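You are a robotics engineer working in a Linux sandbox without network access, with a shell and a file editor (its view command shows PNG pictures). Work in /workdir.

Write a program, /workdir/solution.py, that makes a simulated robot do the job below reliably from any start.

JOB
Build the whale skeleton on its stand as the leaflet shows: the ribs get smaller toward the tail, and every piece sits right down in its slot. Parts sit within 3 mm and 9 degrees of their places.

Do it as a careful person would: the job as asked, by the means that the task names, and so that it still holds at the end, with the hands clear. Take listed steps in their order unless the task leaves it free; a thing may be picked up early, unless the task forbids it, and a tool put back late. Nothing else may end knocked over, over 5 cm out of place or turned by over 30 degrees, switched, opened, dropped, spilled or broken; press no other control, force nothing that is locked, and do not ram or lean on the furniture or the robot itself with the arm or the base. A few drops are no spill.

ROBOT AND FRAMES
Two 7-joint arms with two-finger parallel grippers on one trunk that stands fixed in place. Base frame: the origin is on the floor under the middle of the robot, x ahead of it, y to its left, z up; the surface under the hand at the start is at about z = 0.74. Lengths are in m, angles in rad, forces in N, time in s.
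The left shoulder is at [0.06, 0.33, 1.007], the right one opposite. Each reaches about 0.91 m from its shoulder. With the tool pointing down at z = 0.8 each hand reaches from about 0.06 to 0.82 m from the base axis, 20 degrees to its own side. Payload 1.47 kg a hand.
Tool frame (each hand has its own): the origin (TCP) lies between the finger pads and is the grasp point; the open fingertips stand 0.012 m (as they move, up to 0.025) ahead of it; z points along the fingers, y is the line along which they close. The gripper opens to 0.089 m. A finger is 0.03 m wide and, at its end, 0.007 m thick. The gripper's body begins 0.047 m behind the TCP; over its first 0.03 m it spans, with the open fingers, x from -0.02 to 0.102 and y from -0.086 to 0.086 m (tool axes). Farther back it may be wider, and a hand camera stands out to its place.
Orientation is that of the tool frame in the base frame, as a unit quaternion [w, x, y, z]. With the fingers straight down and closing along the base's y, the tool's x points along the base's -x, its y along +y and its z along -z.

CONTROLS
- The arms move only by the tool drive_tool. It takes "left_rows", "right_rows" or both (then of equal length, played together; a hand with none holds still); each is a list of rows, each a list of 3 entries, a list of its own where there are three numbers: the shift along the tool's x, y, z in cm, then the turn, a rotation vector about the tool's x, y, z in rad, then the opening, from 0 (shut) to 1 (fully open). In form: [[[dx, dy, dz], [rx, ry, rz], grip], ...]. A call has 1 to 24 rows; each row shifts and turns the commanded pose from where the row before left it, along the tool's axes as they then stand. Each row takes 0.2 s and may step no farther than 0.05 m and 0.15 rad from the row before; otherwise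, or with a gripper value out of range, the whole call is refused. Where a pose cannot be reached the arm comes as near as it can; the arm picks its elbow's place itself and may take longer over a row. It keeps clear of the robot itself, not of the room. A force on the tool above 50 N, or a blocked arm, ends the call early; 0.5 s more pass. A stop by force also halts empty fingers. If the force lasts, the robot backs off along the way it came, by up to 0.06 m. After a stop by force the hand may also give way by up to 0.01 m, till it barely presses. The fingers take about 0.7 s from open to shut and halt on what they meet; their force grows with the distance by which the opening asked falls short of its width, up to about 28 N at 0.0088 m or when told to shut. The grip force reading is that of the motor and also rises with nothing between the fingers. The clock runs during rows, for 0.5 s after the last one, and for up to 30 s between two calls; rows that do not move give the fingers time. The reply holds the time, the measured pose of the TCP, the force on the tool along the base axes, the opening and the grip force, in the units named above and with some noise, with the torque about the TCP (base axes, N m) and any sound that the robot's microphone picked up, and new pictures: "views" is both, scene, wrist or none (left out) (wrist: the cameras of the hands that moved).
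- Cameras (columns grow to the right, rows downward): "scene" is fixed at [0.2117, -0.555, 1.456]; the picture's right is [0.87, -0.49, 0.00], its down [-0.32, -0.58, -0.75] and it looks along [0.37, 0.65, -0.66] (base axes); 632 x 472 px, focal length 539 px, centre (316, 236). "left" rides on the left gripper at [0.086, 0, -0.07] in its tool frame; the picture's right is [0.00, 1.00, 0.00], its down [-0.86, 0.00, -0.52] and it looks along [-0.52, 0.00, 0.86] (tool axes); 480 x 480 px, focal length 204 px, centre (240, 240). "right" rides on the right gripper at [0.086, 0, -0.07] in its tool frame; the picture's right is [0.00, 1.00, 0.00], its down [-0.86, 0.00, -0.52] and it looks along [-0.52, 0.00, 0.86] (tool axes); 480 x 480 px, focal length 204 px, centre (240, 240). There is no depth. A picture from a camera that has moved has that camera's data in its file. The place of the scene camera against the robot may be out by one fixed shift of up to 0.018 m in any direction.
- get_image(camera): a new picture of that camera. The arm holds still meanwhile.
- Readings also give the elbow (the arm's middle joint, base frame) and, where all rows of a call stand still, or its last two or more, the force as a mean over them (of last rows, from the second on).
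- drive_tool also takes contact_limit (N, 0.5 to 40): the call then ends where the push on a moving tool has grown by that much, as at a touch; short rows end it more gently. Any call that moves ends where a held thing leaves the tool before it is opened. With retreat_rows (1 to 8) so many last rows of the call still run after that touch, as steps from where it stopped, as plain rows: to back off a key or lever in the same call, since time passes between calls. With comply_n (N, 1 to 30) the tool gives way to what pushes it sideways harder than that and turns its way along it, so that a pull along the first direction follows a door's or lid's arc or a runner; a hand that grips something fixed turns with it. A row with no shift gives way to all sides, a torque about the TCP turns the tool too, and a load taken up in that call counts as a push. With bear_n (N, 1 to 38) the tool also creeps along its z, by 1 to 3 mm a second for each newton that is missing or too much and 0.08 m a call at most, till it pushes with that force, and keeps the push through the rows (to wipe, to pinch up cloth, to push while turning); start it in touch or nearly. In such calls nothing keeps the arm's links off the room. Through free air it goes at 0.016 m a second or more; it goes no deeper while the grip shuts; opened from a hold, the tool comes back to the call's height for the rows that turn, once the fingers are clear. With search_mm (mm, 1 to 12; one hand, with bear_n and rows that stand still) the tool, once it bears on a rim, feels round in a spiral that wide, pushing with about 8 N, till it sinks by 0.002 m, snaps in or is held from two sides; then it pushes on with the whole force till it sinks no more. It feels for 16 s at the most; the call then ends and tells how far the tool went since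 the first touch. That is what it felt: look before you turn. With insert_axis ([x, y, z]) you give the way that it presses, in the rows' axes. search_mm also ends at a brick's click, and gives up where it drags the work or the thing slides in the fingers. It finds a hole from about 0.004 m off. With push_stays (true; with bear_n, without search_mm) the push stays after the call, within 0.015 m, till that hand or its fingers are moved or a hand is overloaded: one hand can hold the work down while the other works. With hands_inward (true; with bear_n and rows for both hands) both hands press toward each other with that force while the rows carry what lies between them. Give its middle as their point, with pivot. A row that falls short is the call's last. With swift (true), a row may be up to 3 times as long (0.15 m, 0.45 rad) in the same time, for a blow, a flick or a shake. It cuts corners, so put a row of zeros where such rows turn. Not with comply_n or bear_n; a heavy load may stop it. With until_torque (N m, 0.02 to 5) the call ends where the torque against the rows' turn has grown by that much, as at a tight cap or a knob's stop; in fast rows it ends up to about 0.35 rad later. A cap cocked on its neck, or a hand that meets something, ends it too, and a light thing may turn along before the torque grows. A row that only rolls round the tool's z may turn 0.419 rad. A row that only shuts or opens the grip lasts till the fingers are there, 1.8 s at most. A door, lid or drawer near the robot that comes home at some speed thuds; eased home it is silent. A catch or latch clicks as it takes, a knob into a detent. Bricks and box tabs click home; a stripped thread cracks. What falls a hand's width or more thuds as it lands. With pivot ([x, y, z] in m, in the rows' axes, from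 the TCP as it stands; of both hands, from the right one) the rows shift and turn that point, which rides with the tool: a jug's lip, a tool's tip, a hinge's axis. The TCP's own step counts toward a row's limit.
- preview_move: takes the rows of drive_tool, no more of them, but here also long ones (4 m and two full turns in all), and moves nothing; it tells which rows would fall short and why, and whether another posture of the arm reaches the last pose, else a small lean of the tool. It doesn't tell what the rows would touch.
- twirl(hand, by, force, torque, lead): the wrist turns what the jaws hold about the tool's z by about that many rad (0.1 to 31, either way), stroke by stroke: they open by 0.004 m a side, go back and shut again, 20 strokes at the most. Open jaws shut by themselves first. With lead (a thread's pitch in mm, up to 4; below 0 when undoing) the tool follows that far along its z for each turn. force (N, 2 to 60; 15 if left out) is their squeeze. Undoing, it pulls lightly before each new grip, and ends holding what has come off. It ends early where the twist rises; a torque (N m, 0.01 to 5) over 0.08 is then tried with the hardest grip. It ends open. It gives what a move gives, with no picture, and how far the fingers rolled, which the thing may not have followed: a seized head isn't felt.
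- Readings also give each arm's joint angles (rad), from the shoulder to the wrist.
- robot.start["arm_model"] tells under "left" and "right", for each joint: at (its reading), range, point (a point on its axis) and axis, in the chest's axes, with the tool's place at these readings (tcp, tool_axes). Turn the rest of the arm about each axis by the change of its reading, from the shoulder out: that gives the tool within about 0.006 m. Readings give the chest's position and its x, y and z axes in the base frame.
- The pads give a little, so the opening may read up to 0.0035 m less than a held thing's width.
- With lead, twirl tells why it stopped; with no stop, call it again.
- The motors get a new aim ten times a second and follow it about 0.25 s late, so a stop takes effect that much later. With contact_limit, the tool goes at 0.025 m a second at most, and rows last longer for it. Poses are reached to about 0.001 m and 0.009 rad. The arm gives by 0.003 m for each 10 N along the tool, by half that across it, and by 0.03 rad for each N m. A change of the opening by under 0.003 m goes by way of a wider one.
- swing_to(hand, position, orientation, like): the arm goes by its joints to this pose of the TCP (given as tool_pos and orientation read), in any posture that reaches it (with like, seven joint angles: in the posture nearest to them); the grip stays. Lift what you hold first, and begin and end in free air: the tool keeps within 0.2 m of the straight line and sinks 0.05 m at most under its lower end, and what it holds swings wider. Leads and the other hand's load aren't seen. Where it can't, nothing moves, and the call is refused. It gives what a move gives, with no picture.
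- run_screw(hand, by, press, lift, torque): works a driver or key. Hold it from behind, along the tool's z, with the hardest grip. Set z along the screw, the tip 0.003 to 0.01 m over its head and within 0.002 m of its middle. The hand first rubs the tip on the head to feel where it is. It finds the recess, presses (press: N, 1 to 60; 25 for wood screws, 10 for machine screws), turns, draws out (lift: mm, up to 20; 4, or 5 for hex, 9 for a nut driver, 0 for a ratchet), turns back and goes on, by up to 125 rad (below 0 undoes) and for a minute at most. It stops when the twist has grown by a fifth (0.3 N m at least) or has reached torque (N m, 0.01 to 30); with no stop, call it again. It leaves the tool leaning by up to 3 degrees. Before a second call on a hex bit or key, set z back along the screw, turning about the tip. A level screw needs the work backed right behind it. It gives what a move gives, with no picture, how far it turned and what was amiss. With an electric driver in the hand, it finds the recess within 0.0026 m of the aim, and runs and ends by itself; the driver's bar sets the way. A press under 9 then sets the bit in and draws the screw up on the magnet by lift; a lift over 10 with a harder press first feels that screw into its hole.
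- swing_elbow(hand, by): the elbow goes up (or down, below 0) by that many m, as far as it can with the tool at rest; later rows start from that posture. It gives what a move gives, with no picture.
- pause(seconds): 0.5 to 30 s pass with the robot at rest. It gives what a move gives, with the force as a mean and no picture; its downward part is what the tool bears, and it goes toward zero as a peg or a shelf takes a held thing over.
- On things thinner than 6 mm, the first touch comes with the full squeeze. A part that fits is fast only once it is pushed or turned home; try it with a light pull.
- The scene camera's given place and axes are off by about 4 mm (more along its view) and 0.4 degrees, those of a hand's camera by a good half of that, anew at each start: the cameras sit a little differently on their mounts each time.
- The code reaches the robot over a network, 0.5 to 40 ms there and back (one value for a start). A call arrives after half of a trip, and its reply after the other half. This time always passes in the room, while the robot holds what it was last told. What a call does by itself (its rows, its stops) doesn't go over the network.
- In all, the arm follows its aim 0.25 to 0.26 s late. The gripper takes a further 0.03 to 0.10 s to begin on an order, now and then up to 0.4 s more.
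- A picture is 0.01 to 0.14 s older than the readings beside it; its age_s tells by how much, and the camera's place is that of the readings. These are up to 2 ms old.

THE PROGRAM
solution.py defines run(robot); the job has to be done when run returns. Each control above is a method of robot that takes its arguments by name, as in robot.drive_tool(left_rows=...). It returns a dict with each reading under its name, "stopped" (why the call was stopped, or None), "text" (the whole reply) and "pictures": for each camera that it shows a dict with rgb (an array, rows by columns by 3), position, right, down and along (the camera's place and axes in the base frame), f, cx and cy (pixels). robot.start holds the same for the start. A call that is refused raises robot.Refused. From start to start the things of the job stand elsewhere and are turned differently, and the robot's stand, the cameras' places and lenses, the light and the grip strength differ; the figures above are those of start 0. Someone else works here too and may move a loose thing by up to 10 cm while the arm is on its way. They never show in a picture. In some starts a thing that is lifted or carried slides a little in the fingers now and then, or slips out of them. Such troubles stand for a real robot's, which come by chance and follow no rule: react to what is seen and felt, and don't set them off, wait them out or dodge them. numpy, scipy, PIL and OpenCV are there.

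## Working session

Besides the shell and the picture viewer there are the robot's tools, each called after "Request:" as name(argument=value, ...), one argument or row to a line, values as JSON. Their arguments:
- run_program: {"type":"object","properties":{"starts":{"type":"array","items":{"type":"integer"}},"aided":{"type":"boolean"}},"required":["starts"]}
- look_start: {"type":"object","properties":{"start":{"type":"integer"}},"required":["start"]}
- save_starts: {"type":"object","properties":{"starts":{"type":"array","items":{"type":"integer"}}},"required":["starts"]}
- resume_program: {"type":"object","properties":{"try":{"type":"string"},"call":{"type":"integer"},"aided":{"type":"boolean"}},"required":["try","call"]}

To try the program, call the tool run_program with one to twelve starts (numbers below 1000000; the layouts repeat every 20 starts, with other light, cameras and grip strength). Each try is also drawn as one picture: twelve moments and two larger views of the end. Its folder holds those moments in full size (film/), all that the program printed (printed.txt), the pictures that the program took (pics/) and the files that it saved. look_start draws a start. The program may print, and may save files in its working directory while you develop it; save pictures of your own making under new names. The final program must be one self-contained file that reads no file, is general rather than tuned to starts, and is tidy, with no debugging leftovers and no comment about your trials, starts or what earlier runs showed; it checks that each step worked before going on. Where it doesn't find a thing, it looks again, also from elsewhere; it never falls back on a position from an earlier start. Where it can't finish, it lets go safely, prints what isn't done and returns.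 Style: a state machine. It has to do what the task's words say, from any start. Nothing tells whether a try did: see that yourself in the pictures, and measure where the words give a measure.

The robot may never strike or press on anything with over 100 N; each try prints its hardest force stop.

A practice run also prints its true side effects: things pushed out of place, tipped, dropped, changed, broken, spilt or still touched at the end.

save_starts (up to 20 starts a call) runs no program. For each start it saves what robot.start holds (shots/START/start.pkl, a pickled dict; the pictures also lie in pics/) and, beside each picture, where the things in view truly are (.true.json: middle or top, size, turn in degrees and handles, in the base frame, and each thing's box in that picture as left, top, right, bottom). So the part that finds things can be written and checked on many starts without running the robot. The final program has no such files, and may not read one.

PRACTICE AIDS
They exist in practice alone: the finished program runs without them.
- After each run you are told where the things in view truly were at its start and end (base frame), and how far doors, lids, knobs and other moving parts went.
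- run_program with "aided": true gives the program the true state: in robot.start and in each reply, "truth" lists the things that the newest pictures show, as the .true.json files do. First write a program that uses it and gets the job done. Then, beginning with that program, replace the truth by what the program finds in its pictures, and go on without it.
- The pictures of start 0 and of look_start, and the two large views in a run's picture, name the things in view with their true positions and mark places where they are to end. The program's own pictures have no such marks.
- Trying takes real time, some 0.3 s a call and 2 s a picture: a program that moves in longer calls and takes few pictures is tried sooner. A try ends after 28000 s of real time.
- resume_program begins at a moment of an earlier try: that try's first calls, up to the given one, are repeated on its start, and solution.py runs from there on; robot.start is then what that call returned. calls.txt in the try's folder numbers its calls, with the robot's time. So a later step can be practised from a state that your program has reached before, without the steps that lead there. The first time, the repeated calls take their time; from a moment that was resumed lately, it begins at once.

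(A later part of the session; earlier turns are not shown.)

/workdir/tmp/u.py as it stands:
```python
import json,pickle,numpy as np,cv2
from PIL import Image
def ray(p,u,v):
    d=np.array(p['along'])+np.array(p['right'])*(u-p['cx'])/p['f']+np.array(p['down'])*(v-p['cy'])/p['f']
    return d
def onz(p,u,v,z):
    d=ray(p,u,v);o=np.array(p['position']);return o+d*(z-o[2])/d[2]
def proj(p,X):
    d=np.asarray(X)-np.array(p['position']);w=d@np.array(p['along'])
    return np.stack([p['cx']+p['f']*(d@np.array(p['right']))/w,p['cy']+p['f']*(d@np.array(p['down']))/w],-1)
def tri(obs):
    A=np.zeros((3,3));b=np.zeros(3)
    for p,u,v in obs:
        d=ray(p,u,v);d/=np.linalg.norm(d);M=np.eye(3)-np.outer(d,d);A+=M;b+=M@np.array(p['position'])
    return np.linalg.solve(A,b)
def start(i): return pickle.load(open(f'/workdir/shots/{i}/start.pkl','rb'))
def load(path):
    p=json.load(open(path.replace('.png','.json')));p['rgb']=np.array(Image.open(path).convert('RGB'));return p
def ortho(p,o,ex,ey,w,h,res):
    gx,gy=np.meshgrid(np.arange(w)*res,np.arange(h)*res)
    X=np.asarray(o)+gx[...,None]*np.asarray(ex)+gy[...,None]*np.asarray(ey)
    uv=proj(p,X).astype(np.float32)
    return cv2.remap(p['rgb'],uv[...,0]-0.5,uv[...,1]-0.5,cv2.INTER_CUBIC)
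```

View /workdir/tmp/a.png

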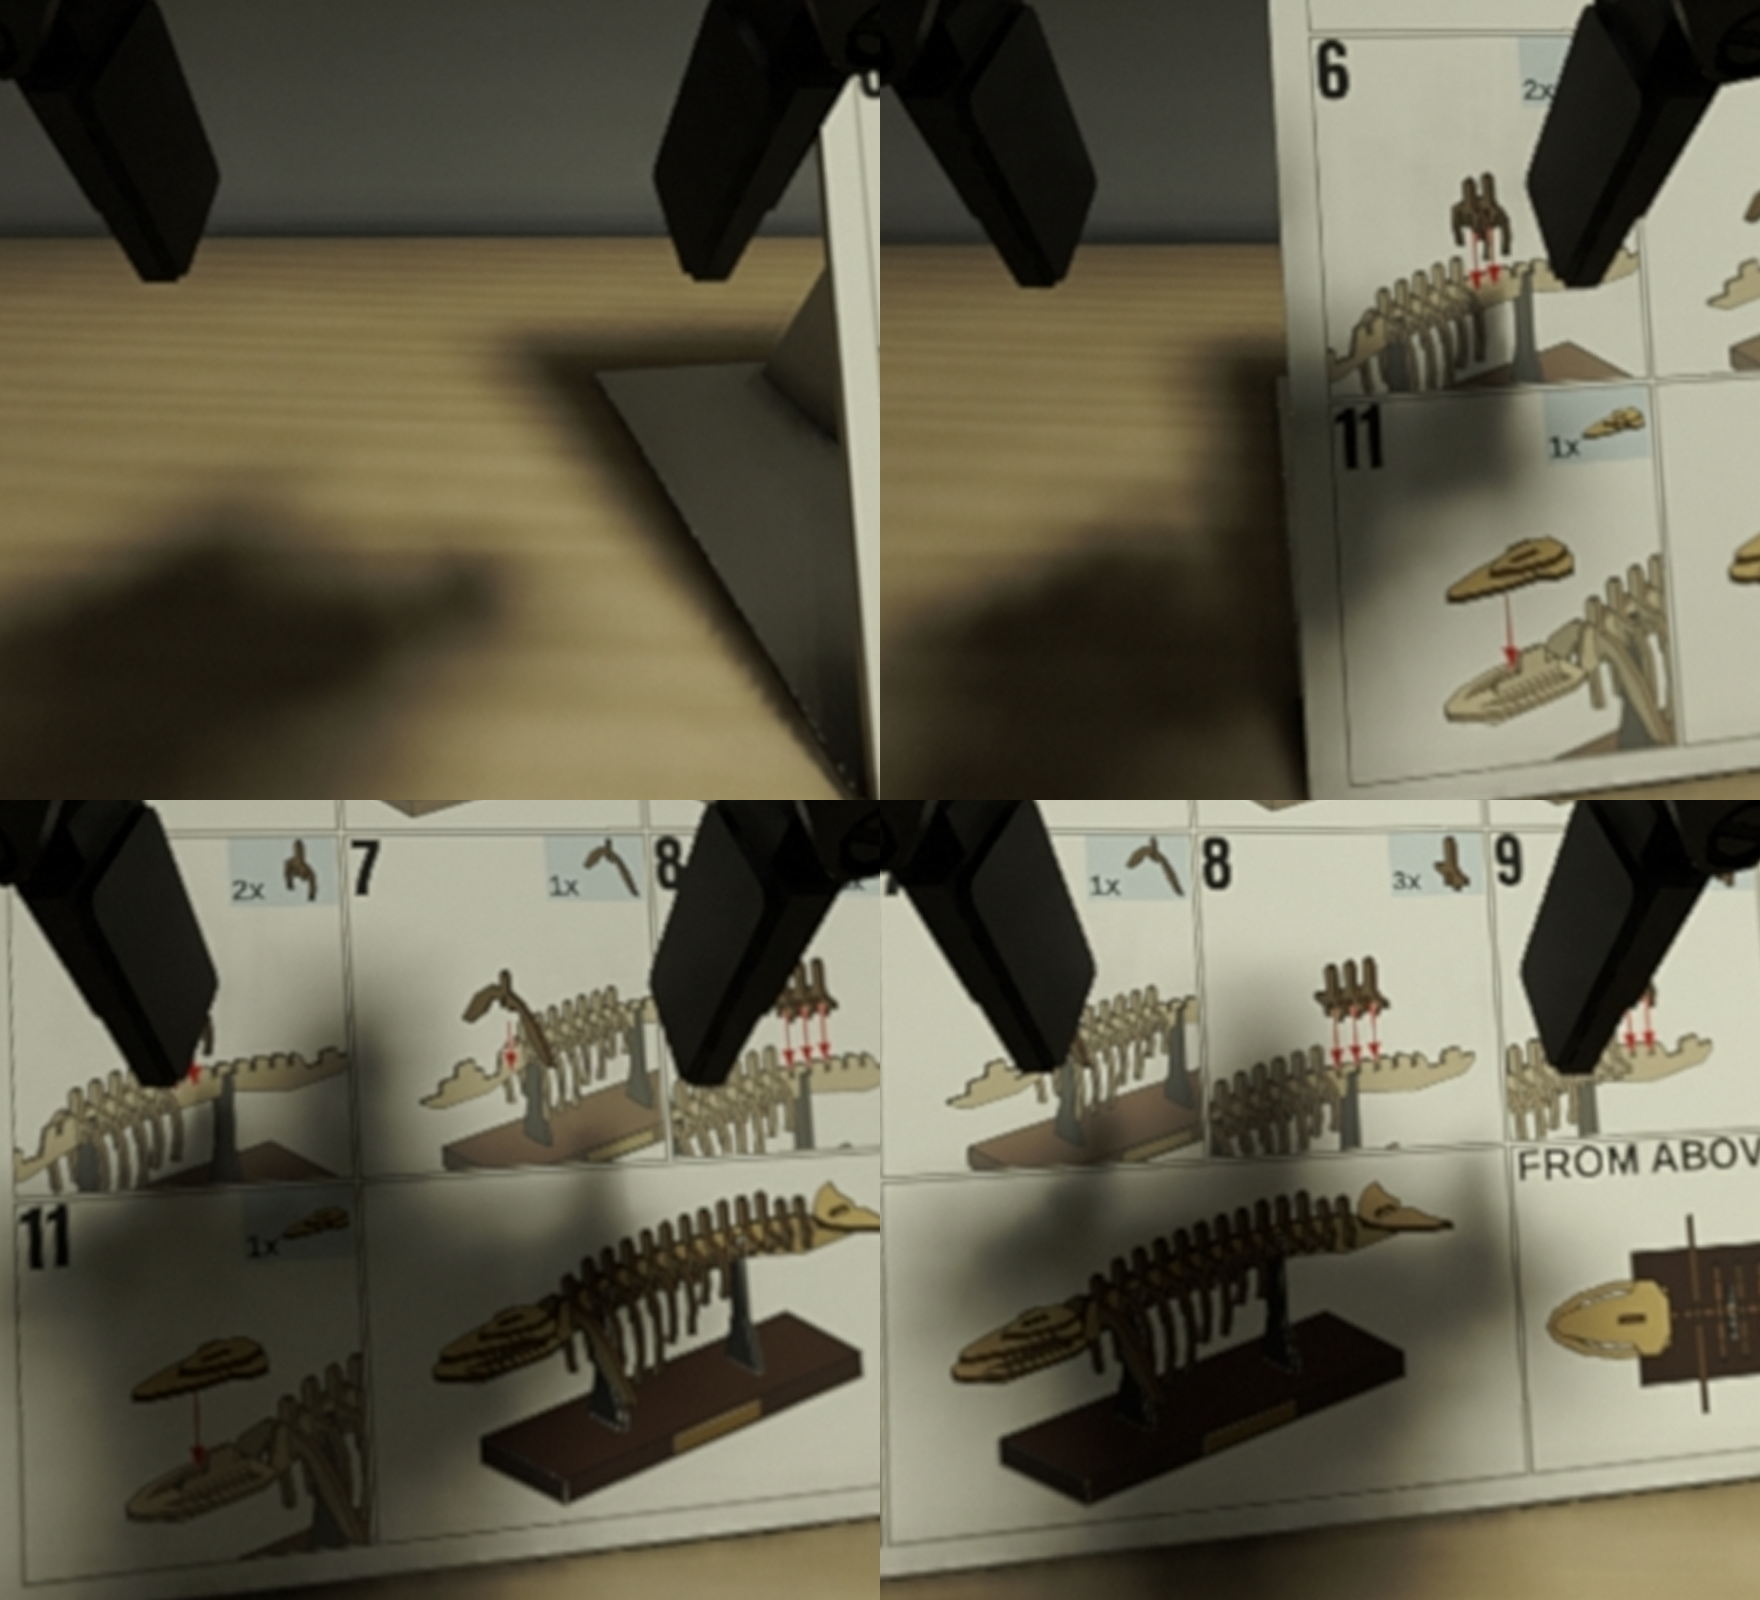

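View /workdir/tmp/b.png

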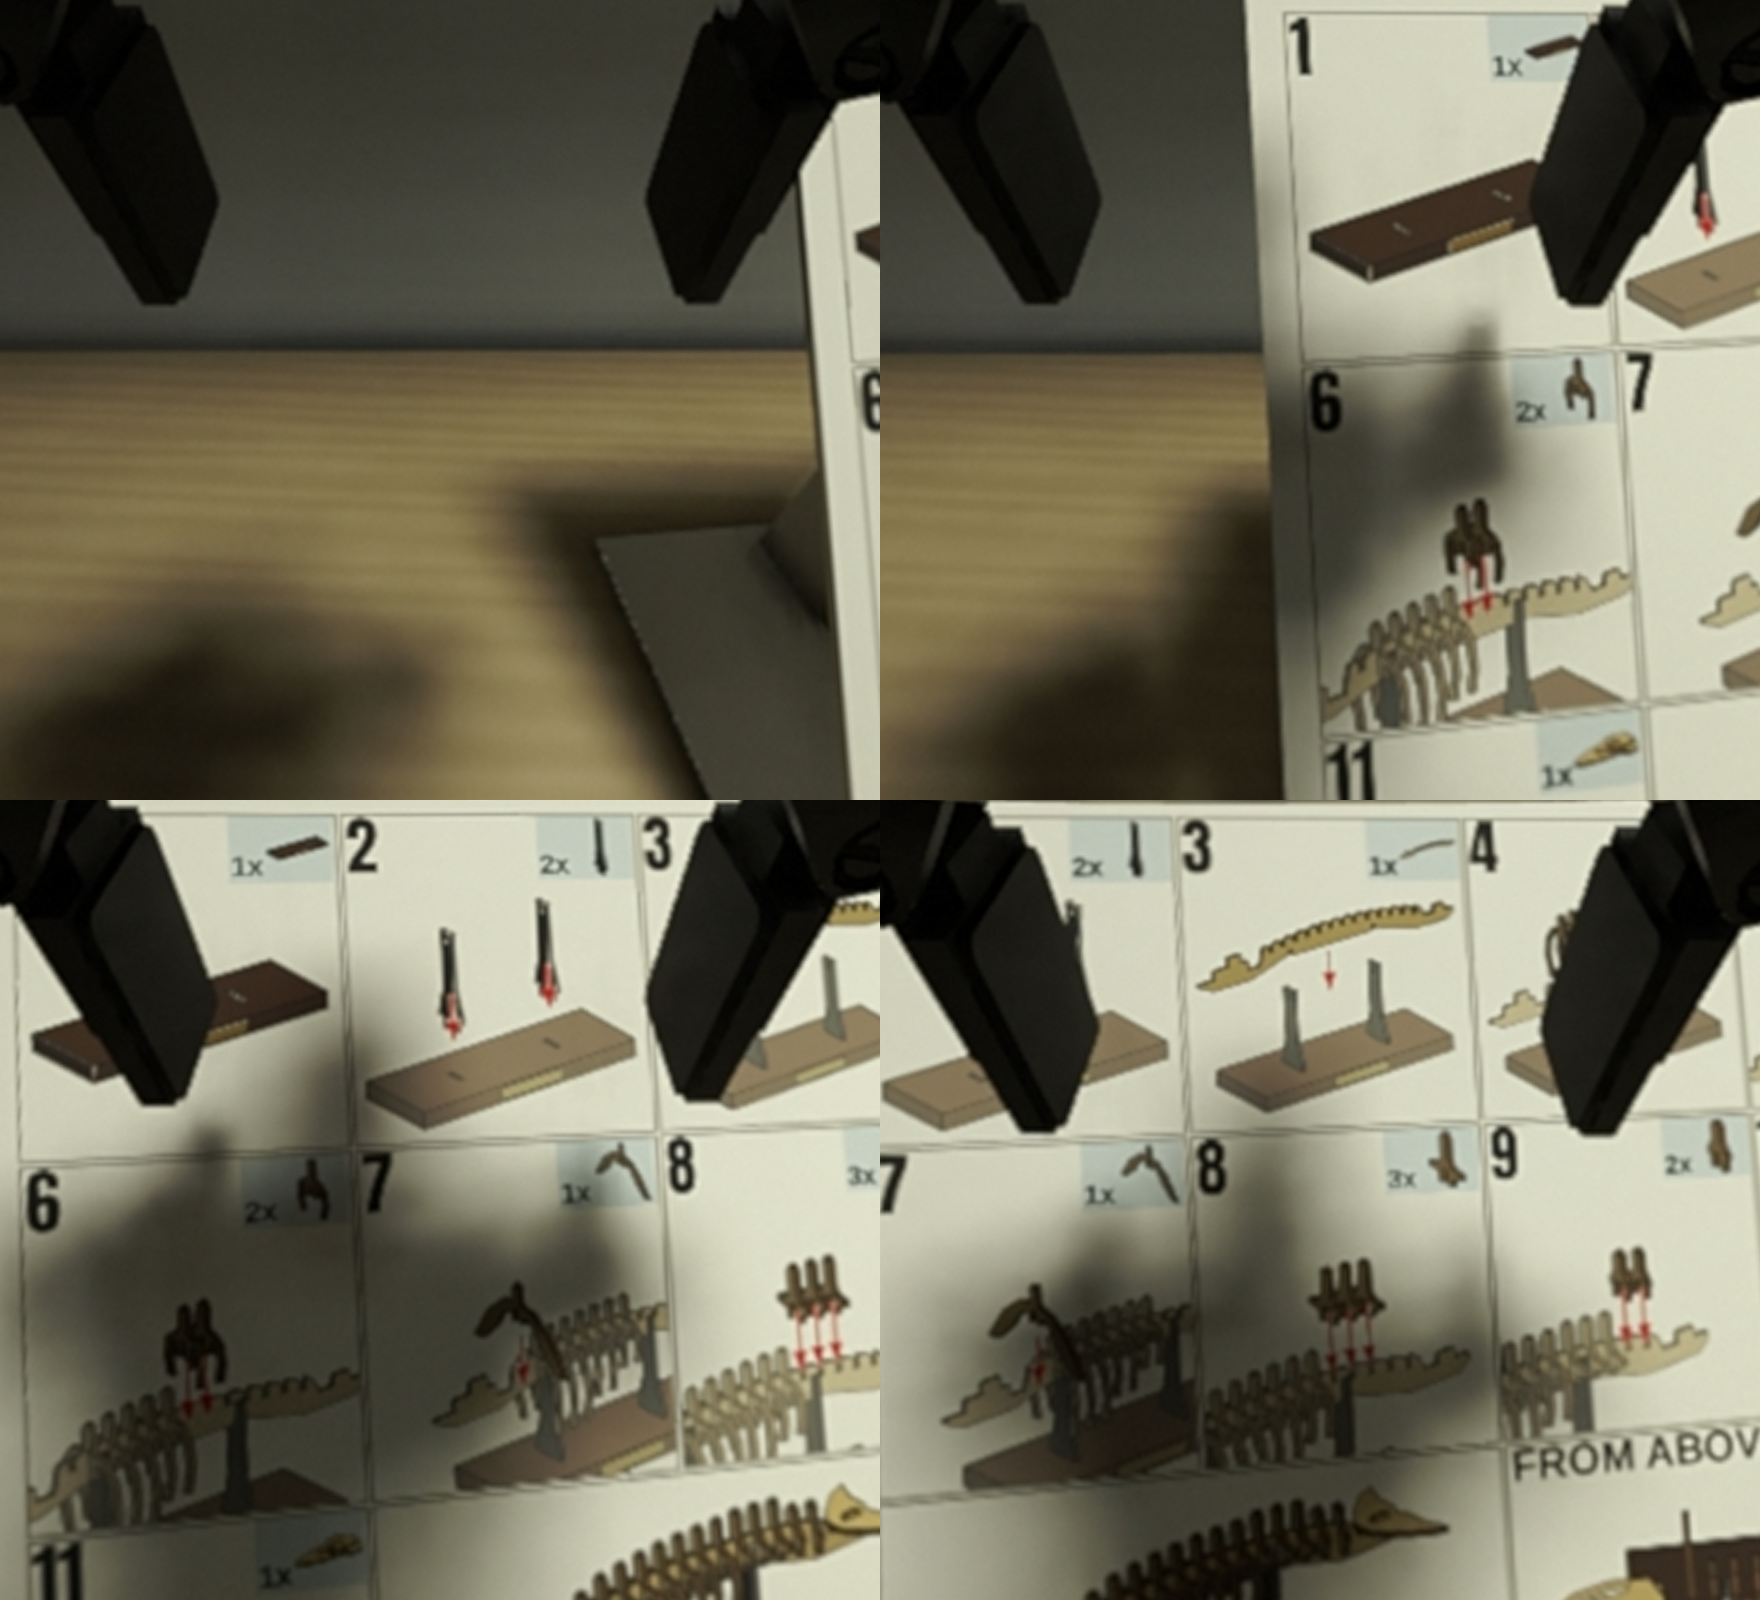

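```bash
cd /workdir; cat > dev/lib0.py <<'E'
import numpy as np, pickle
from scipy.spatial.transform import Rotation as Rot
np.set_printoptions(suppress=True,linewidth=200)
def pose(r,h):
    w,x,y,z=r[h+'_orientation']
    return np.array(r[h+'_tool_pos'],float),Rot.from_quat([x,y,z,w]).as_matrix()
def quat(R):
    x,y,z,w=Rot.from_matrix(R).as_quat();return [w,x,y,z]
DOWN=np.array([[-1,0,0],[0,1,0],[0,0,-1.]])
def ori(yaw=0,pitch=0,roll=0):
    return Rot.from_euler('z',yaw,degrees=True).as_matrix()@Rot.from_euler('y',-pitch,degrees=True).as_matrix()@Rot.from_euler('x',roll,degrees=True).as_matrix()@DOWN
CAM=np.array([0.086,0,-0.07])
class Bot:
    def __init__(s,robot):
        s.robot=robot;s.r=robot.start;s.grip={'left':1.,'right':1.};s.n=0
        s.cmd={h:pose(s.r,h) for h in s.grip}
    def rows(s,h,p1,R1,step=0.045,n=None):
        p,R=s.cmd[h]
        rv=Rot.from_matrix(R.T@R1).as_rotvec()
        n=n or max(1,int(np.ceil(max(np.linalg.norm(p1-p)/step,np.linalg.norm(rv)/0.14))))
        rows=[]
        for i in range(n):
            Ri=R@Rot.from_rotvec(rv*i/n).as_matrix()
            rows.append([(Ri.T@(p1-p)/n*100).tolist(),(rv/n).tolist(),s.grip[h]])
        return rows
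    def show(s,h,tag=''):
        p,R=pose(s.r,h);p1,R1=s.cmd[h]
        print(tag,h,'t',s.r['t'],'p',p,'err',np.round((p-p1)*1000,2),'deg',np.round(np.degrees(Rot.from_matrix(R@R1.T).as_rotvec()),2),'F',s.r[h+'_force'],'w',s.r[h+'_gripper_width'],'q',np.round(s.r[h+'_joint angles'],2),s.r['stopped'] or '')
    def go(s,h,p1,R1,step=0.045,n=None,hold=0,**kw):
        p1=np.array(p1,float)
        rows=s.rows(h,p1,R1,step,n)+[[[0,0,0],[0,0,0],s.grip[h]]]*hold
        for i in range(0,len(rows),24):
            s.r=s.robot.drive_tool(**{h+'_rows':rows[i:i+24]},**kw)
            if s.r['stopped']: break
        s.cmd[h]=(p1,R1)
        s.show(h,'go')
        if s.r['stopped']: s.cmd[h]=pose(s.r,h)
        return s.r
    def swing(s,h,p,R,like=None):
        kw={} if like is None else dict(like=list(like))
        s.r=s.robot.swing_to(hand=h,position=list(map(float,p)),orientation=quat(R),**kw)
        s.cmd[h]=(np.array(p,float),R);s.show(h,'swing')
    def pause(s,h,t=0.5):
        s.r=s.robot.pause(seconds=t);s.show(h,'pause')
    def snap(s,cam,name=None):
        r=s.robot.get_image(camera=cam)
        s.n+=1
        pickle.dump(dict(r=r,last=s.r),open(f'{name or "snap"}_{s.n:03d}.pkl','wb'))
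        return r
    def look(s,h,campos,R,name=None):
        s.go(h,np.array(campos)-R@CAM,R,hold=2)
        return s.snap(h,name)
E
cat dev/lib0.py - > solution.py <<'E'
def run(robot):
    b=Bot(robot)
    b.go('left',[0.35,0.5,1.05],ori())
    for i in range(3): b.pause('left')
    R=ori(0,25)
    n=np.array([-0.89,0,0.454]);up=np.array([0.454,0,0.89])
    b.swing('right',[0.6,-0.15,1.0],R,like=[0.3,0.3,0,1.8,0,1.0,-2.8])
    for i in range(3): b.pause('right')
    for s,ys in ((0.135,(-0.06,-0.14)),(0.21,(-0.14,-0.06)),(0.29,(-0.06,-0.14))):
        for y in ys:
            b.go('right',np.array([0.655,y,0.742])+s*up+0.04*n,R)
            b.pause('right')
            r=b.snap('right','leaf')
    # flat pieces
    b.go('right',[0.45,-0.2,1.0],ori())
    b.swing('right',[0.45,-0.2,1.0],ori(180),like=[0.3,0,0,1.8,0,1.5,0])
    for x in (0.32,0.43,0.54):
        r=b.look('right',[x,-0.225,0.88],ori(180,-20),'flat')
        print([t for t in r['truth'] if t['size'][1]!=0.005])
    for x in (0.54,0.43,0.32):
        r=b.look('right',[x,-0.33,0.86],ori(90,10),'flat')
        print([t for t in r['truth'] if t['size'][1]!=0.005])
    b.go('right',[0.4,-0.2,0.95],ori(90))
    for y in (0.0,0.08,0.16):
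        r=b.look('right',[0.39,y,0.93],ori(180,-20),'base')
        print([t for t in r['truth'] if t['size'][1]!=0.005])
E
```

```text
(no output)
```

Request:
run_program(
  starts=[6],
  aided=true,
)

```text
start 6: the program ran to its end; ended at 52 s after 47 calls; force stops 0; side effects: none; picture: runs/004_start6/film.png
truly, at the start (base frame, m): stand leg middle [0.49, 0.22, 0.807], turned -90.0 degrees; stand leg middle [0.49, 0.145, 0.807], turned -90.0 degrees; whale spine middle [0.55, 0.065, 0.771], turned -90.0 degrees; flipper piece middle [0.49, -0.03, 0.787], turned -90.0 degrees; large rib middle [0.29, 0.4, 0.797], turned -90.0 degrees; large rib middle [0.37, 0.31, 0.797], turned -90.0 degrees; large rib middle [0.45, 0.4, 0.797], turned -90.0 degrees; medium rib middle [0.37, 0.405, 0.789], turned -90.0 degrees; medium rib middle [0.45, 0.305, 0.789], turned -90.0 degrees; small rib middle [0.29, 0.305, 0.781], turned -90.0 degrees; small rib middle [0.53, 0.36, 0.781], turned -90.0 degrees; wide tail bone middle [0.28, 0.21, 0.772], turned -90.0 degrees; wide tail bone middle [0.28, 0.06, 0.772], turned -90.0 degrees; wide tail bone middle [0.28, -0.015, 0.772], turned -90.0 degrees; narrow tail bone middle [0.28, 0.135, 0.768], turned -90.0 degrees; narrow tail bone middle [0.28, -0.085, 0.768], turned -90.0 degrees
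truly, at the end (base frame, m): stand leg middle [0.49, 0.22, 0.807], turned -90.0 degrees; stand leg middle [0.49, 0.145, 0.807], turned -90.0 degrees; whale spine middle [0.55, 0.065, 0.771], turned -90.0 degrees; flipper piece middle [0.49, -0.03, 0.787], turned -90.0 degrees; large rib middle [0.29, 0.4, 0.797], turned -90.0 degrees; large rib middle [0.37, 0.31, 0.797], turned -90.0 degrees; large rib middle [0.45, 0.4, 0.797], turned -90.0 degrees; medium rib middle [0.37, 0.405, 0.789], turned -90.0 degrees; medium rib middle [0.45, 0.305, 0.789], turned -90.0 degrees; small rib middle [0.29, 0.305, 0.781], turned -90.0 degrees; small rib middle [0.53, 0.36, 0.781], turned -90.0 degrees; wide tail bone middle [0.28, 0.21, 0.772], turned -90.0 degrees; wide tail bone middle [0.28, 0.06, 0.772], turned -90.0 degrees; wide tail bone middle [0.28, -0.015, 0.772], turned -90.0 degrees; narrow tail bone middle [0.28, 0.135, 0.768], turned -90.0 degrees; narrow tail bone middle [0.28, -0.085, 0.768], turned -90.0 degrees
t 21.8 p [ 0.7529 -0.0607  1.0192] err [ 1.84 -0.7   0.94] deg [ 0.25  0.04 -0.06] F [-0.2, 0.3, 0.5] w 0.0886 q [ 0.4   0.69  0.03  1.07 -0.22  1.   -2.64] 
go right t 23.0 p [ 0.7497 -0.14    1.0194] err [-1.36  0.    1.14] deg [ 0.14 -0.07 -0.09] F [0.2, -0.6, -1.4] w 0.0886 q [ 0.27  0.54  0.04  1.31 -0.19  0.88 -2.75] 
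pause right t 24.0 p [ 0.7498 -0.14    1.0194] err [-1.26  0.    1.14] deg [ 0.02 -0.07 -0.11] F [0.1, -0.2, 0.3] w 0.0886 q [ 0.27  0.54  0.04  1.31 -0.19  0.89 -2.75] 
go right t 26.1 p [ 0.4472 -0.1993  1.0008] err [-2.8  0.7  0.8] deg [-0.11 -0.34  0.  ] F [-0.2, -0.6, 0.1] w 0.0886 q [ 0.22 -0.23  0.1   2.18  0.02  1.18 -2.83] 
swing right t 30.3 p [ 0.4501 -0.2002  1.0002] err [ 0.1 -0.2  0.2] deg [0.   0.11 0.11] F [-0.2, 0.0, 0.2] w 0.0886 q [ 0.29 -0.21  0.03  2.17  0.01  1.19  0.31] 
go right t 32.8 p [ 0.2876 -0.2233  0.8146] err [24.47  1.7  29.79] deg [0.11 2.51 0.02] F [-0.2, 0.9, 0.5] w 0.0886 q [ 0.78 -0.73 -0.51  3.16 -0.95  0.53  1.14] 
[]
go right t 35.1 p [ 0.3993 -0.221   0.8089] err [26.17  4.   24.09] deg [0.11 2.51 0.02] F [-0.4, 0.6, 0.9] w 0.0886 q [ 0.86 -0.18 -0.66  2.83 -0.84  0.23  0.99] 
[]
go right t 36.7 p [ 0.51   -0.2221  0.807 ] err [26.87  2.9  22.19] deg [0.11 2.51 0.02] F [0.3, 0.5, 0.4] w 0.0886 q [ 0.88  0.17 -0.6   2.53  0.06  0.18  0.24] 
[]
go right t 40.0 p [ 0.5664 -0.2307  0.8234] err [26.4   2.45 17.4 ] deg [ 0.07  2.77 -0.08] F [-0.1, -0.1, -0.3] w 0.0886 q [ 0.77  0.46 -0.7   1.99  0.61  0.92  1.29] 
[]
go right t 42.4 p [ 0.4577 -0.2309  0.829 ] err [27.7   2.25 23.  ] deg [ 0.07  2.77 -0.08] F [-0.7, 0.3, -0.7] w 0.0886 q [ 0.96  0.07 -0.79  2.43  0.35  0.72  1.48] 
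[]
go right t 44.0 p [ 0.3472 -0.2313  0.8324] err [27.2   1.85 26.4 ] deg [ 0.07  2.77 -0.08] F [1.2, -0.4, -0.2] w 0.0886 q [ 0.86 -0.4  -0.68  2.81 -0.11  0.66  1.88] 
[]
go right t 45.4 p [ 0.4338 -0.1989  0.9729] err [33.8  1.1 22.9] deg [0.   2.43 0.16] F [-0.3, -1.5, 0.6] w 0.0886 q [ 0.92 -0.26 -0.55  2.24 -0.13  1.16  2.01] 
go right t 48.7 p [0.3615 0.0024 0.8618] err [28.37  2.4  26.99] deg [0.   2.64 0.  ] F [0.1, 0.7, -0.5] w 0.0886 q [ 1.17 -0.01 -0.26  2.44 -0.46  0.56  1.27] 
[]
go right t 50.1 p [0.362  0.0827 0.8614] err [28.87  2.7  26.59] deg [ 0.02  2.64 -0.11] F [-0.3, 0.3, 0.5] w 0.0886 q [ 1.29  0.19 -0.28  2.19 -0.35  0.63  1.29] 
[]
go right t 51.5 p [0.3613 0.1632 0.8616] err [28.17  3.2  26.79] deg [ 0.02  2.64 -0.11] F [-0.1, 0.3, -0.4] w 0.0886 q [ 1.3   0.4  -0.22  1.9  -0.28  0.74  1.3 ] 
[]
```

```bash
cd /workdir; head -22 runs/004_start6/printed.txt | cut -c1-220; cd tmp; python3 - <<'E'
from u import *
import glob
P=[pickle.load(open(f,'rb'))['r']['pictures']['right'] for f in sorted(glob.glob('../runs/004_start6/leaf*.pkl'))]
up=np.array([0.454,0,0.89])
ims=[]
for p,s in zip([P[3],P[2],P[0],P[1]],(0.27,0.27,0.19,0.19)):
    yc=p['position'][1]
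    ims.append(ortho(p,np.array([0.675,yc+0.11,0.742])+s*up,[0,-1,0],-up,880,800,0.00025))
Image.fromarray(np.vstack([np.hstack(ims[:2]),np.hstack(ims[2:])])).save('a.png')
D=[pickle.load(open(f,'rb')) for f in sorted(glob.glob('../runs/004_start6/flat*.pkl'))+sorted(glob.glob('../runs/004_start6/base*.pkl'))]
print(D[0]['last']['text'])
for d in D: print([t['name'] for t in d['r']['truth']])
ims=[d['r']['pictures']['right']['rgb'] for d in D]
Image.fromarray(np.vstack([np.hstack(ims[i:i+3]) for i in (0,3,6)])).save('b.png')
E
```

```text
go left t 1.1 p [0.3513 0.4986 1.05  ] err [ 1.3 -1.4  0. ] deg [-0.11 -0.23  0.  ] F [-0.1, -0.3, -0.5] w 0.0888 q [-0.99 -0.53  0.36  2.26  0.19  1.39  2.43] 
pause left t 2.2 p [0.3518 0.4983 1.0504] err [ 1.8 -1.7  0.4] deg [0.   0.   0.11] F [0.6, 0.2, 1.2] w 0.0888 q [-1.   -0.53  0.37  2.26  0.18  1.39  2.44] 
pause left t 3.2 p [0.3518 0.4983 1.0504] err [ 1.8 -1.7  0.4] deg [0.   0.   0.11] F [-0.5, 0.5, 0.4] w 0.0888 q [-1.   -0.53  0.37  2.26  0.18  1.39  2.44] 
pause left t 4.2 p [0.3518 0.4983 1.0504] err [ 1.8 -1.7  0.4] deg [0.   0.   0.11] F [-0.6, -0.3, 0.6] w 0.0888 q [-1.   -0.53  0.37  2.26  0.18  1.39  2.44] 
swing right t 5.9 p [ 0.6    -0.15    1.0004] err [0.  0.  0.4] deg [0.22 0.04 0.05] F [-0.1, -1.0, 0.7] w 0.0886 q [ 0.42  0.04 -0.06  2.04 -0.23  0.66 -2.62] 
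pause right t 6.9 p [ 0.5997 -0.15    0.9999] err [-0.3  0.  -0.1] deg [0.22 0.04 0.05] F [-0.1, 1.0, 0.0] w 0.0886 q [ 0.42  0.04 -0.06  2.04 -0.24  0.66 -2.62] 
pause right t 7.9 p [ 0.5997 -0.15    0.9999] err [-0.3  0.  -0.1] deg [0.22 0.04 0.05] F [-0.6, -0.2, -0.9] w 0.0886 q [ 0.42  0.04 -0.06  2.04 -0.24  0.66 -2.62] 
pause right t 9.0 p [ 0.5997 -0.15    0.9999] err [-0.3  0.  -0.1] deg [0.22 0.04 0.05] F [-1.0, 0.2, 0.1] w 0.0886 q [ 0.42  0.04 -0.06  2.04 -0.24  0.66 -2.62] 
go right t 11.1 p [ 0.6826 -0.0617  0.8804] err [ 1.91 -1.7   0.09] deg [0.22 0.04 0.05] F [-0.6, 0.1, 0.1] w 0.0886 q [ 0.47  0.55 -0.04  1.69 -0.32  0.53 -2.45] 
pause right t 12.1 p [ 0.6825 -0.0616  0.8801] err [ 1.81 -1.6  -0.21] deg [0.11 0.04 0.02] F [-0.1, 0.1, 0.0] w 0.0886 q [ 0.47  0.55 -0.04  1.69 -0.32  0.53 -2.45] 
go right t 13.8 p [ 0.6806 -0.1394  0.8789] err [-0.09  0.6  -1.41] deg [0.11 0.04 0.02] F [0.2, -0.1, -0.7] w 0.0886 q [ 0.33  0.45 -0.01  1.85 -0.29  0.44 -2.58] 
pause right t 14.9 p [ 0.6807 -0.1394  0.8791] err [ 0.01  0.6  -1.21] deg [0.11 0.04 0.02] F [-0.8, 0.7, -0.5] w 0.0886 q [ 0.33  0.45 -0.01  1.85 -0.29  0.44 -2.58] 
go right t 16.6 p [ 0.7141 -0.1414  0.9471] err [-0.64 -1.4   0.04] deg [0.11 0.04 0.02] F [0.2, 0.1, 0.3] w 0.0886 q [ 0.32  0.46 -0.01  1.64 -0.2   0.64 -2.7 ] 
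pause right t 17.6 p [ 0.714  -0.1414  0.947 ] err [-0.74 -1.4  -0.06] deg [0.11 0.04 0.02] F [-0.8, -0.3, 0.4] w 0.0886 q [ 0.32  0.46 -0.01  1.64 -0.2   0.64 -2.7 ] 
go right t 18.8 p [ 0.7141 -0.0611  0.9479] err [-0.64 -1.1   0.84] deg [0.11 0.04 0.02] F [-0.2, -0.2, -0.1] w 0.0886 q [ 0.43  0.56 -0.    1.47 -0.26  0.73 -2.55] 
pause right t 19.8 p [ 0.7141 -0.0615  0.9483] err [-0.64 -1.5   1.24] deg [0.11 0.04 0.02] F [-0.2, 0.2, -0.2] w 0.0886 q [ 0.43  0.56 -0.    1.47 -0.26  0.73 -2.55] 
go right t 20.8 p [ 0.7529 -0.0611  1.0174] err [ 1.84 -1.1  -0.86] deg [0.22 0.29 0.05] F [-0.1, 0.7, -1.6] w 0.0886 q [ 0.4   0.69  0.03  1.06 -0.22  1.   -2.64] 
pause right t 21.8 p [ 0.7529 -0.0607  1.0192] err [ 1.84 -0.7   0.94] deg [ 0.25  0.04 -0.06] F [-0.2, 0.3, 0.5] w 0.0886 q [ 0.4   0.69  0.03  1.07 -0.22  1.   -2.64] 
go right t 23.0 p [ 0.7497 -0.14    1.0194] err [-1.36  0.    1.14] deg [ 0.14 -0.07 -0.09] F [0.2, -0.6, -1.4] w 0.0886 q [ 0.27  0.54  0.04  1.31 -0.19  0.88 -2.75] 
pause right t 24.0 p [ 0.7498 -0.14    1.0194] err [-1.26  0.    1.14] deg [ 0.02 -0.07 -0.11] F [0.1, -0.2, 0.3] w 0.0886 q [ 0.27  0.54  0.04  1.31 -0.19  0.89 -2.75] 
go right t 26.1 p [ 0.4472 -0.1993  1.0008] err [-2.8  0.7  0.8] deg [-0.11 -0.34  0.  ] F [-0.2, -0.6, 0.1] w 0.0886 q [ 0.22 -0.23  0.1   2.18  0.02  1.18 -2.83] 
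swing right t 30.3 p [ 0.4501 -0.2002  1.0002] err [ 0.1 -0.2  0.2] deg [0.   0.11 0.11] F [-0.2, 0.0, 0.2] w 0.0886 q [ 0.29 -0.21  0.03  2.17  0.01  1.19  0.31] 
t: 32.8
left_tool_pos: [0.3518, 0.4982, 1.0503]
left_orientation: [0.0, -0.001, 1.0, 0.0]
left_force: [-0.4, -0.3, 0.8]
left_wrist_torque: [-0.01, 0.01, -0.03]
left_gripper_width: 0.0888
left_gripper_force: 0.0
left_joint angles: [-0.993, -0.527, 0.367, 2.257, 0.185, 1.388, 2.435]
left_elbow: [0.0147, 0.2317, 1.2856]
right_tool_pos: [0.2876, -0.2233, 0.8146]
right_orientation: [-0.001, 0.988, 0.0, 0.152]
right_force: [-0.2, 0.9, 0.5]
right_wrist_torque: [0.01, -0.03, 0.01]
right_gripper_width: 0.0886
right_gripper_force: 0.0
right_joint angles: [0.775, -0.728, -0.51, 3.163, -0.953, 0.531, 1.145]
right_elbow: [-0.036, -0.4584, 1.2551]
right hand out of reach, approached as far as the arm can: row 7 (row 7: the arm would meet the robot's body; short by 0.04 m and 0.052 rad)
right joints allow a turn about the tool's z of: [1.92, -4.363]
chest position: [-0.0001, 0.0, 1.0072]
chest axes: [[1.0, 0.0, 0.0], [0.0, 1.0, 0.0], [0.0, 0.0, 1.0]]
['stand leg', 'stand leg', 'whale spine', 'flipper piece', 'large rib', 'large rib', 'large rib', 'medium rib', 'medium rib', 'small rib', 'small rib', 'wide tail bone', 'wide tail bone', 'wide tail bone', 'narrow tail bone', 'narrow tail bone']
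['stand leg', 'stand leg', 'whale spine', 'flipper piece', 'large rib', 'large rib', 'large rib', 'medium rib', 'medium rib', 'small rib', 'small rib', 'wide tail bone', 'wide tail bone', 'wide tail bone', 'narrow tail bone', 'narrow tail bone']
['stand leg', 'stand leg', 'whale spine', 'flipper piece', 'large rib', 'large rib', 'large rib', 'medium rib', 'medium rib', 'small rib', 'small rib', 'wide tail bone', 'wide tail bone', 'wide tail bone', 'narrow tail bone', 'narrow tail bone']
['stand leg', 'stand leg', 'whale spine', 'flipper piece', 'large rib', 'large rib', 'large rib', 'medium rib', 'medium rib', 'small rib', 'small rib', 'wide tail bone', 'wide tail bone', 'wide tail bone', 'narrow tail bone', 'narrow tail bone']
['stand leg', 'stand leg', 'whale spine', 'flipper piece', 'large rib', 'large rib', 'large rib', 'medium rib', 'medium rib', 'small rib', 'small rib', 'wide tail bone', 'wide tail bone', 'wide tail bone', 'narrow tail bone', 'narrow tail bone']
['stand leg', 'stand leg', 'whale spine', 'flipper piece', 'large rib', 'large rib', 'large rib', 'medium rib', 'medium rib', 'small rib', 'small rib', 'wide tail bone', 'wide tail bone', 'wide tail bone', 'narrow tail bone', 'narrow tail bone']
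['stand leg', 'stand leg', 'whale spine', 'flipper piece', 'large rib', 'large rib', 'large rib', 'medium rib', 'medium rib', 'small rib', 'small rib', 'wide tail bone', 'wide tail bone', 'wide tail bone', 'narrow tail bone', 'narrow tail bone']
['stand leg', 'stand leg', 'whale spine', 'flipper piece', 'large rib', 'large rib', 'large rib', 'medium rib', 'medium rib', 'small rib', 'small rib', 'wide tail bone', 'wide tail bone', 'wide tail bone', 'narrow tail bone', 'narrow tail bone']
['stand leg', 'stand leg', 'whale spine', 'flipper piece', 'large rib', 'large rib', 'large rib', 'medium rib', 'medium rib', 'small rib', 'small rib', 'wide tail bone', 'wide tail bone', 'wide tail bone', 'narrow tail bone', 'narrow tail bone']
```

View /workdir/tmp/a.png

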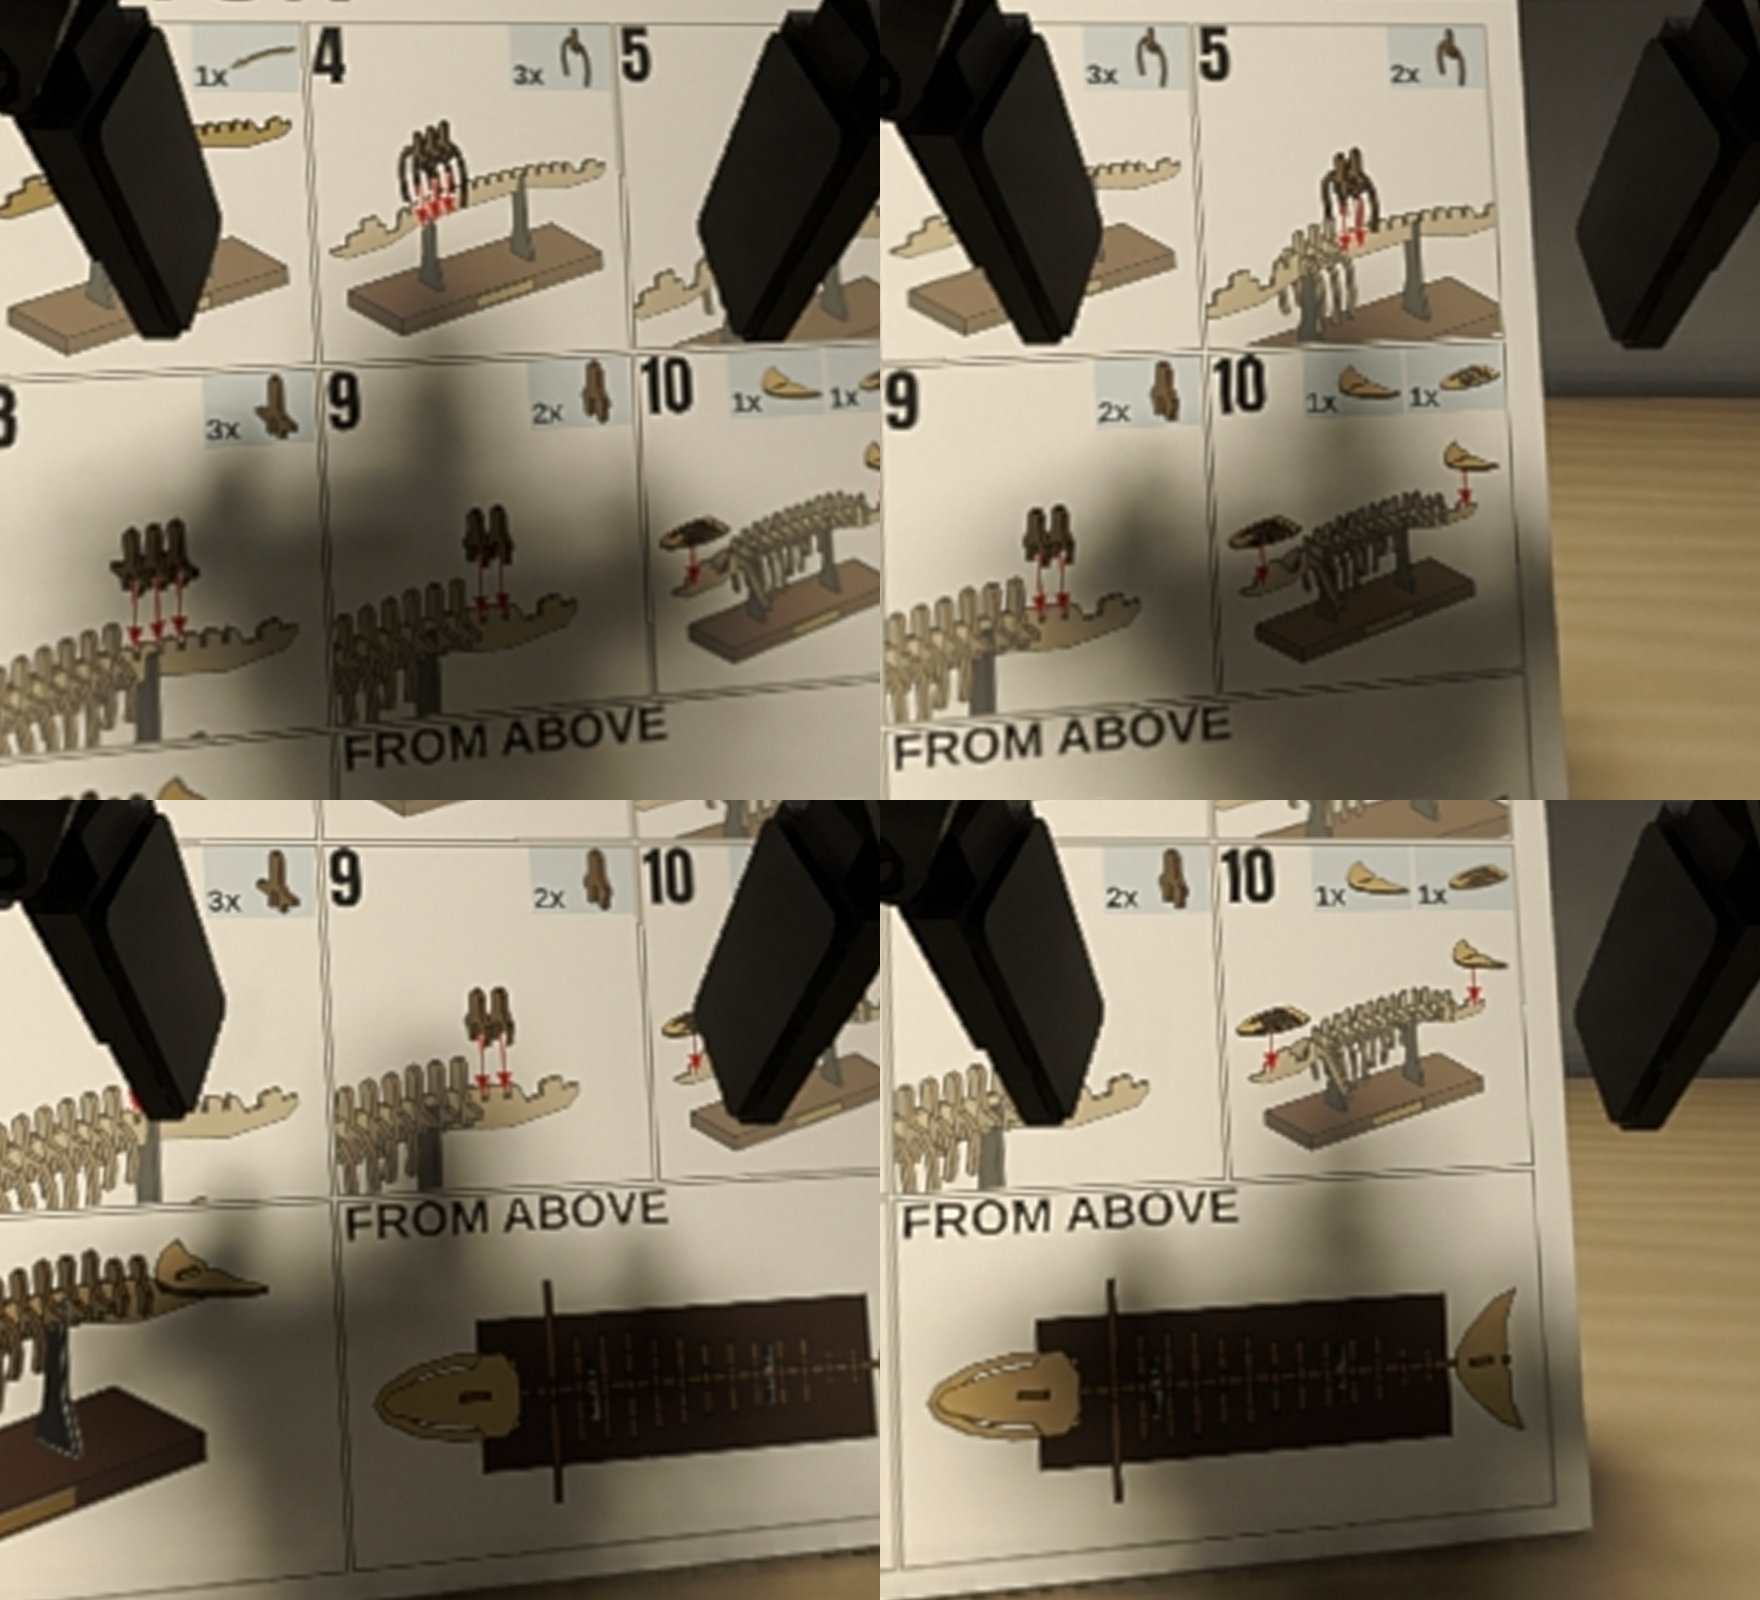

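View /workdir/tmp/b.png

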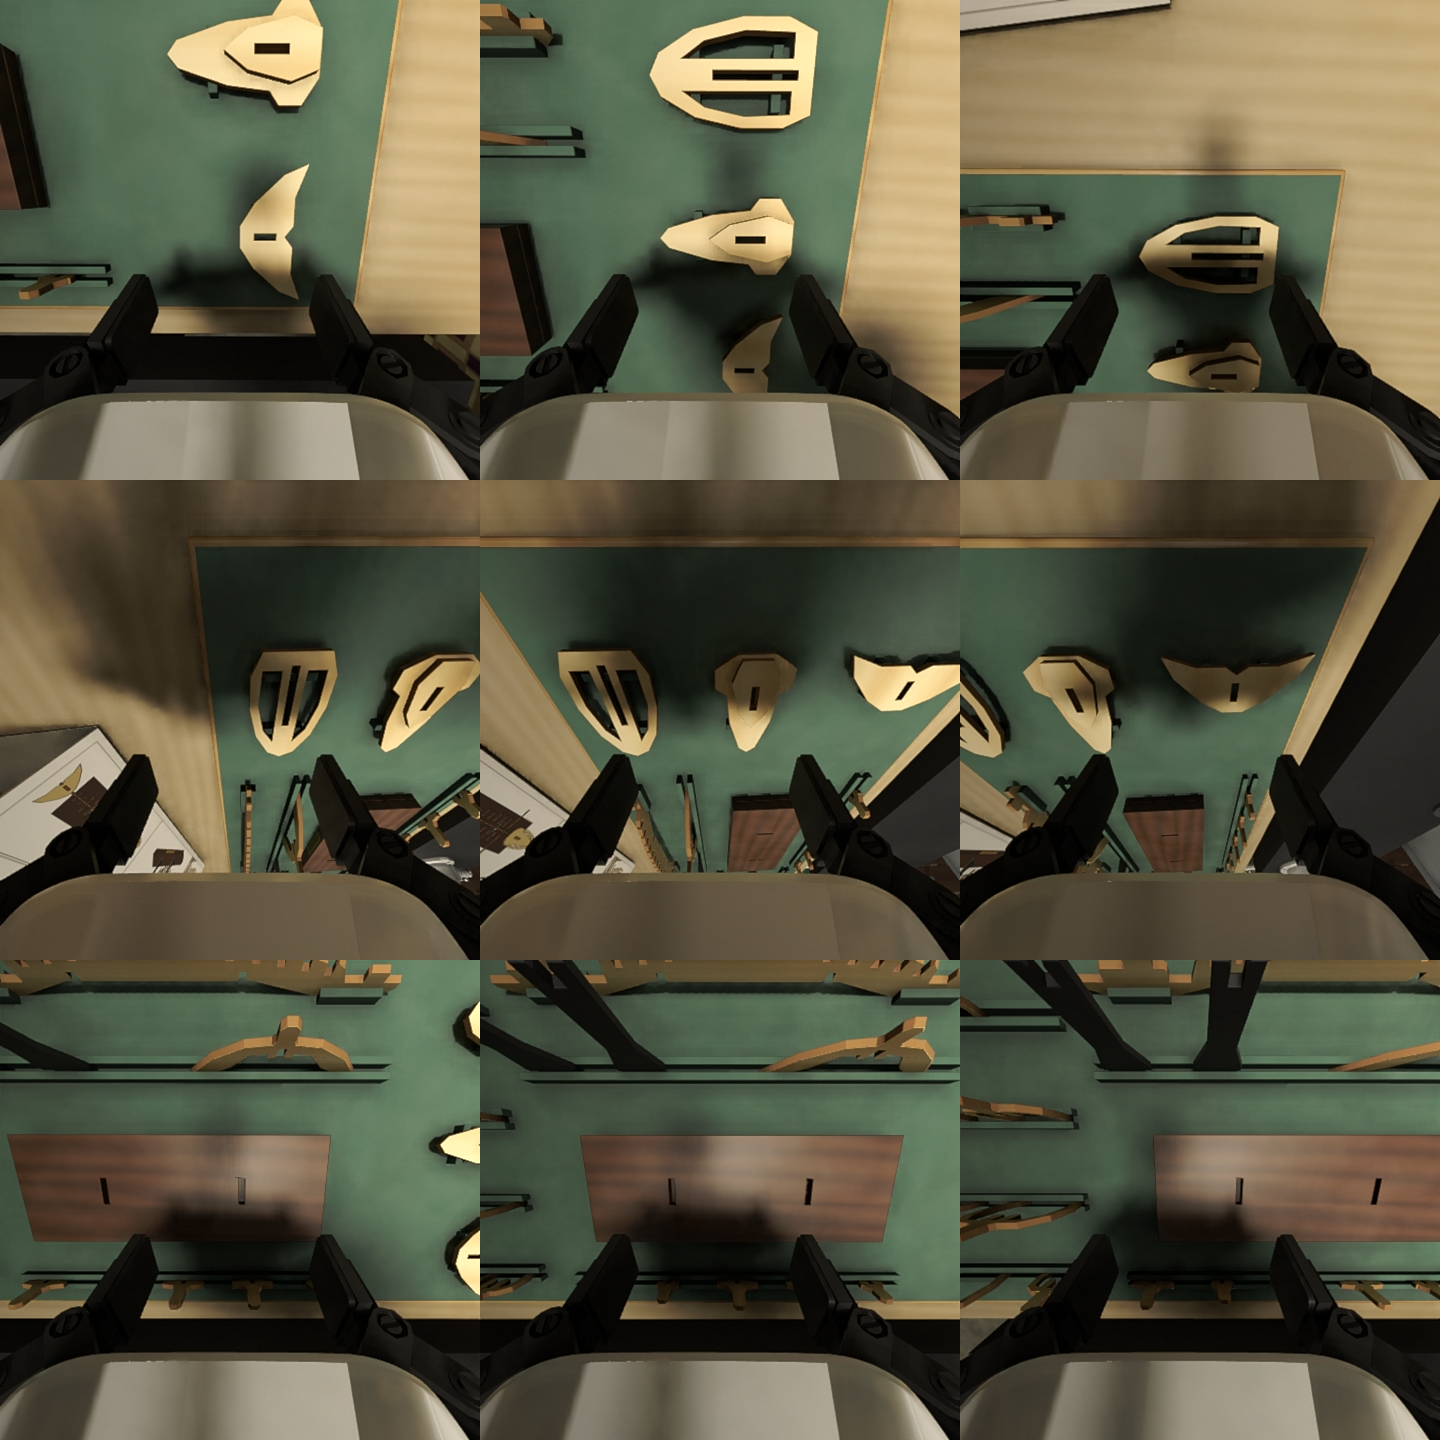

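```bash
cd /workdir/tmp; python3 - <<'E'
from u import *
ims=[]
for i in range(20):
    s=start(i)
    for h in ('left','right'):
        im=s['pictures'][h]['rgb'][60:330,90:390].copy()
        cv2.putText(im,f'{i}{h[0]}',(3,14),0,0.5,(255,255,0))
        ims.append(im)
Image.fromarray(np.vstack([np.hstack(ims[i:i+6]) for i in range(0,36,6)])).save('a.png')
E
```

```text
(no output)
```

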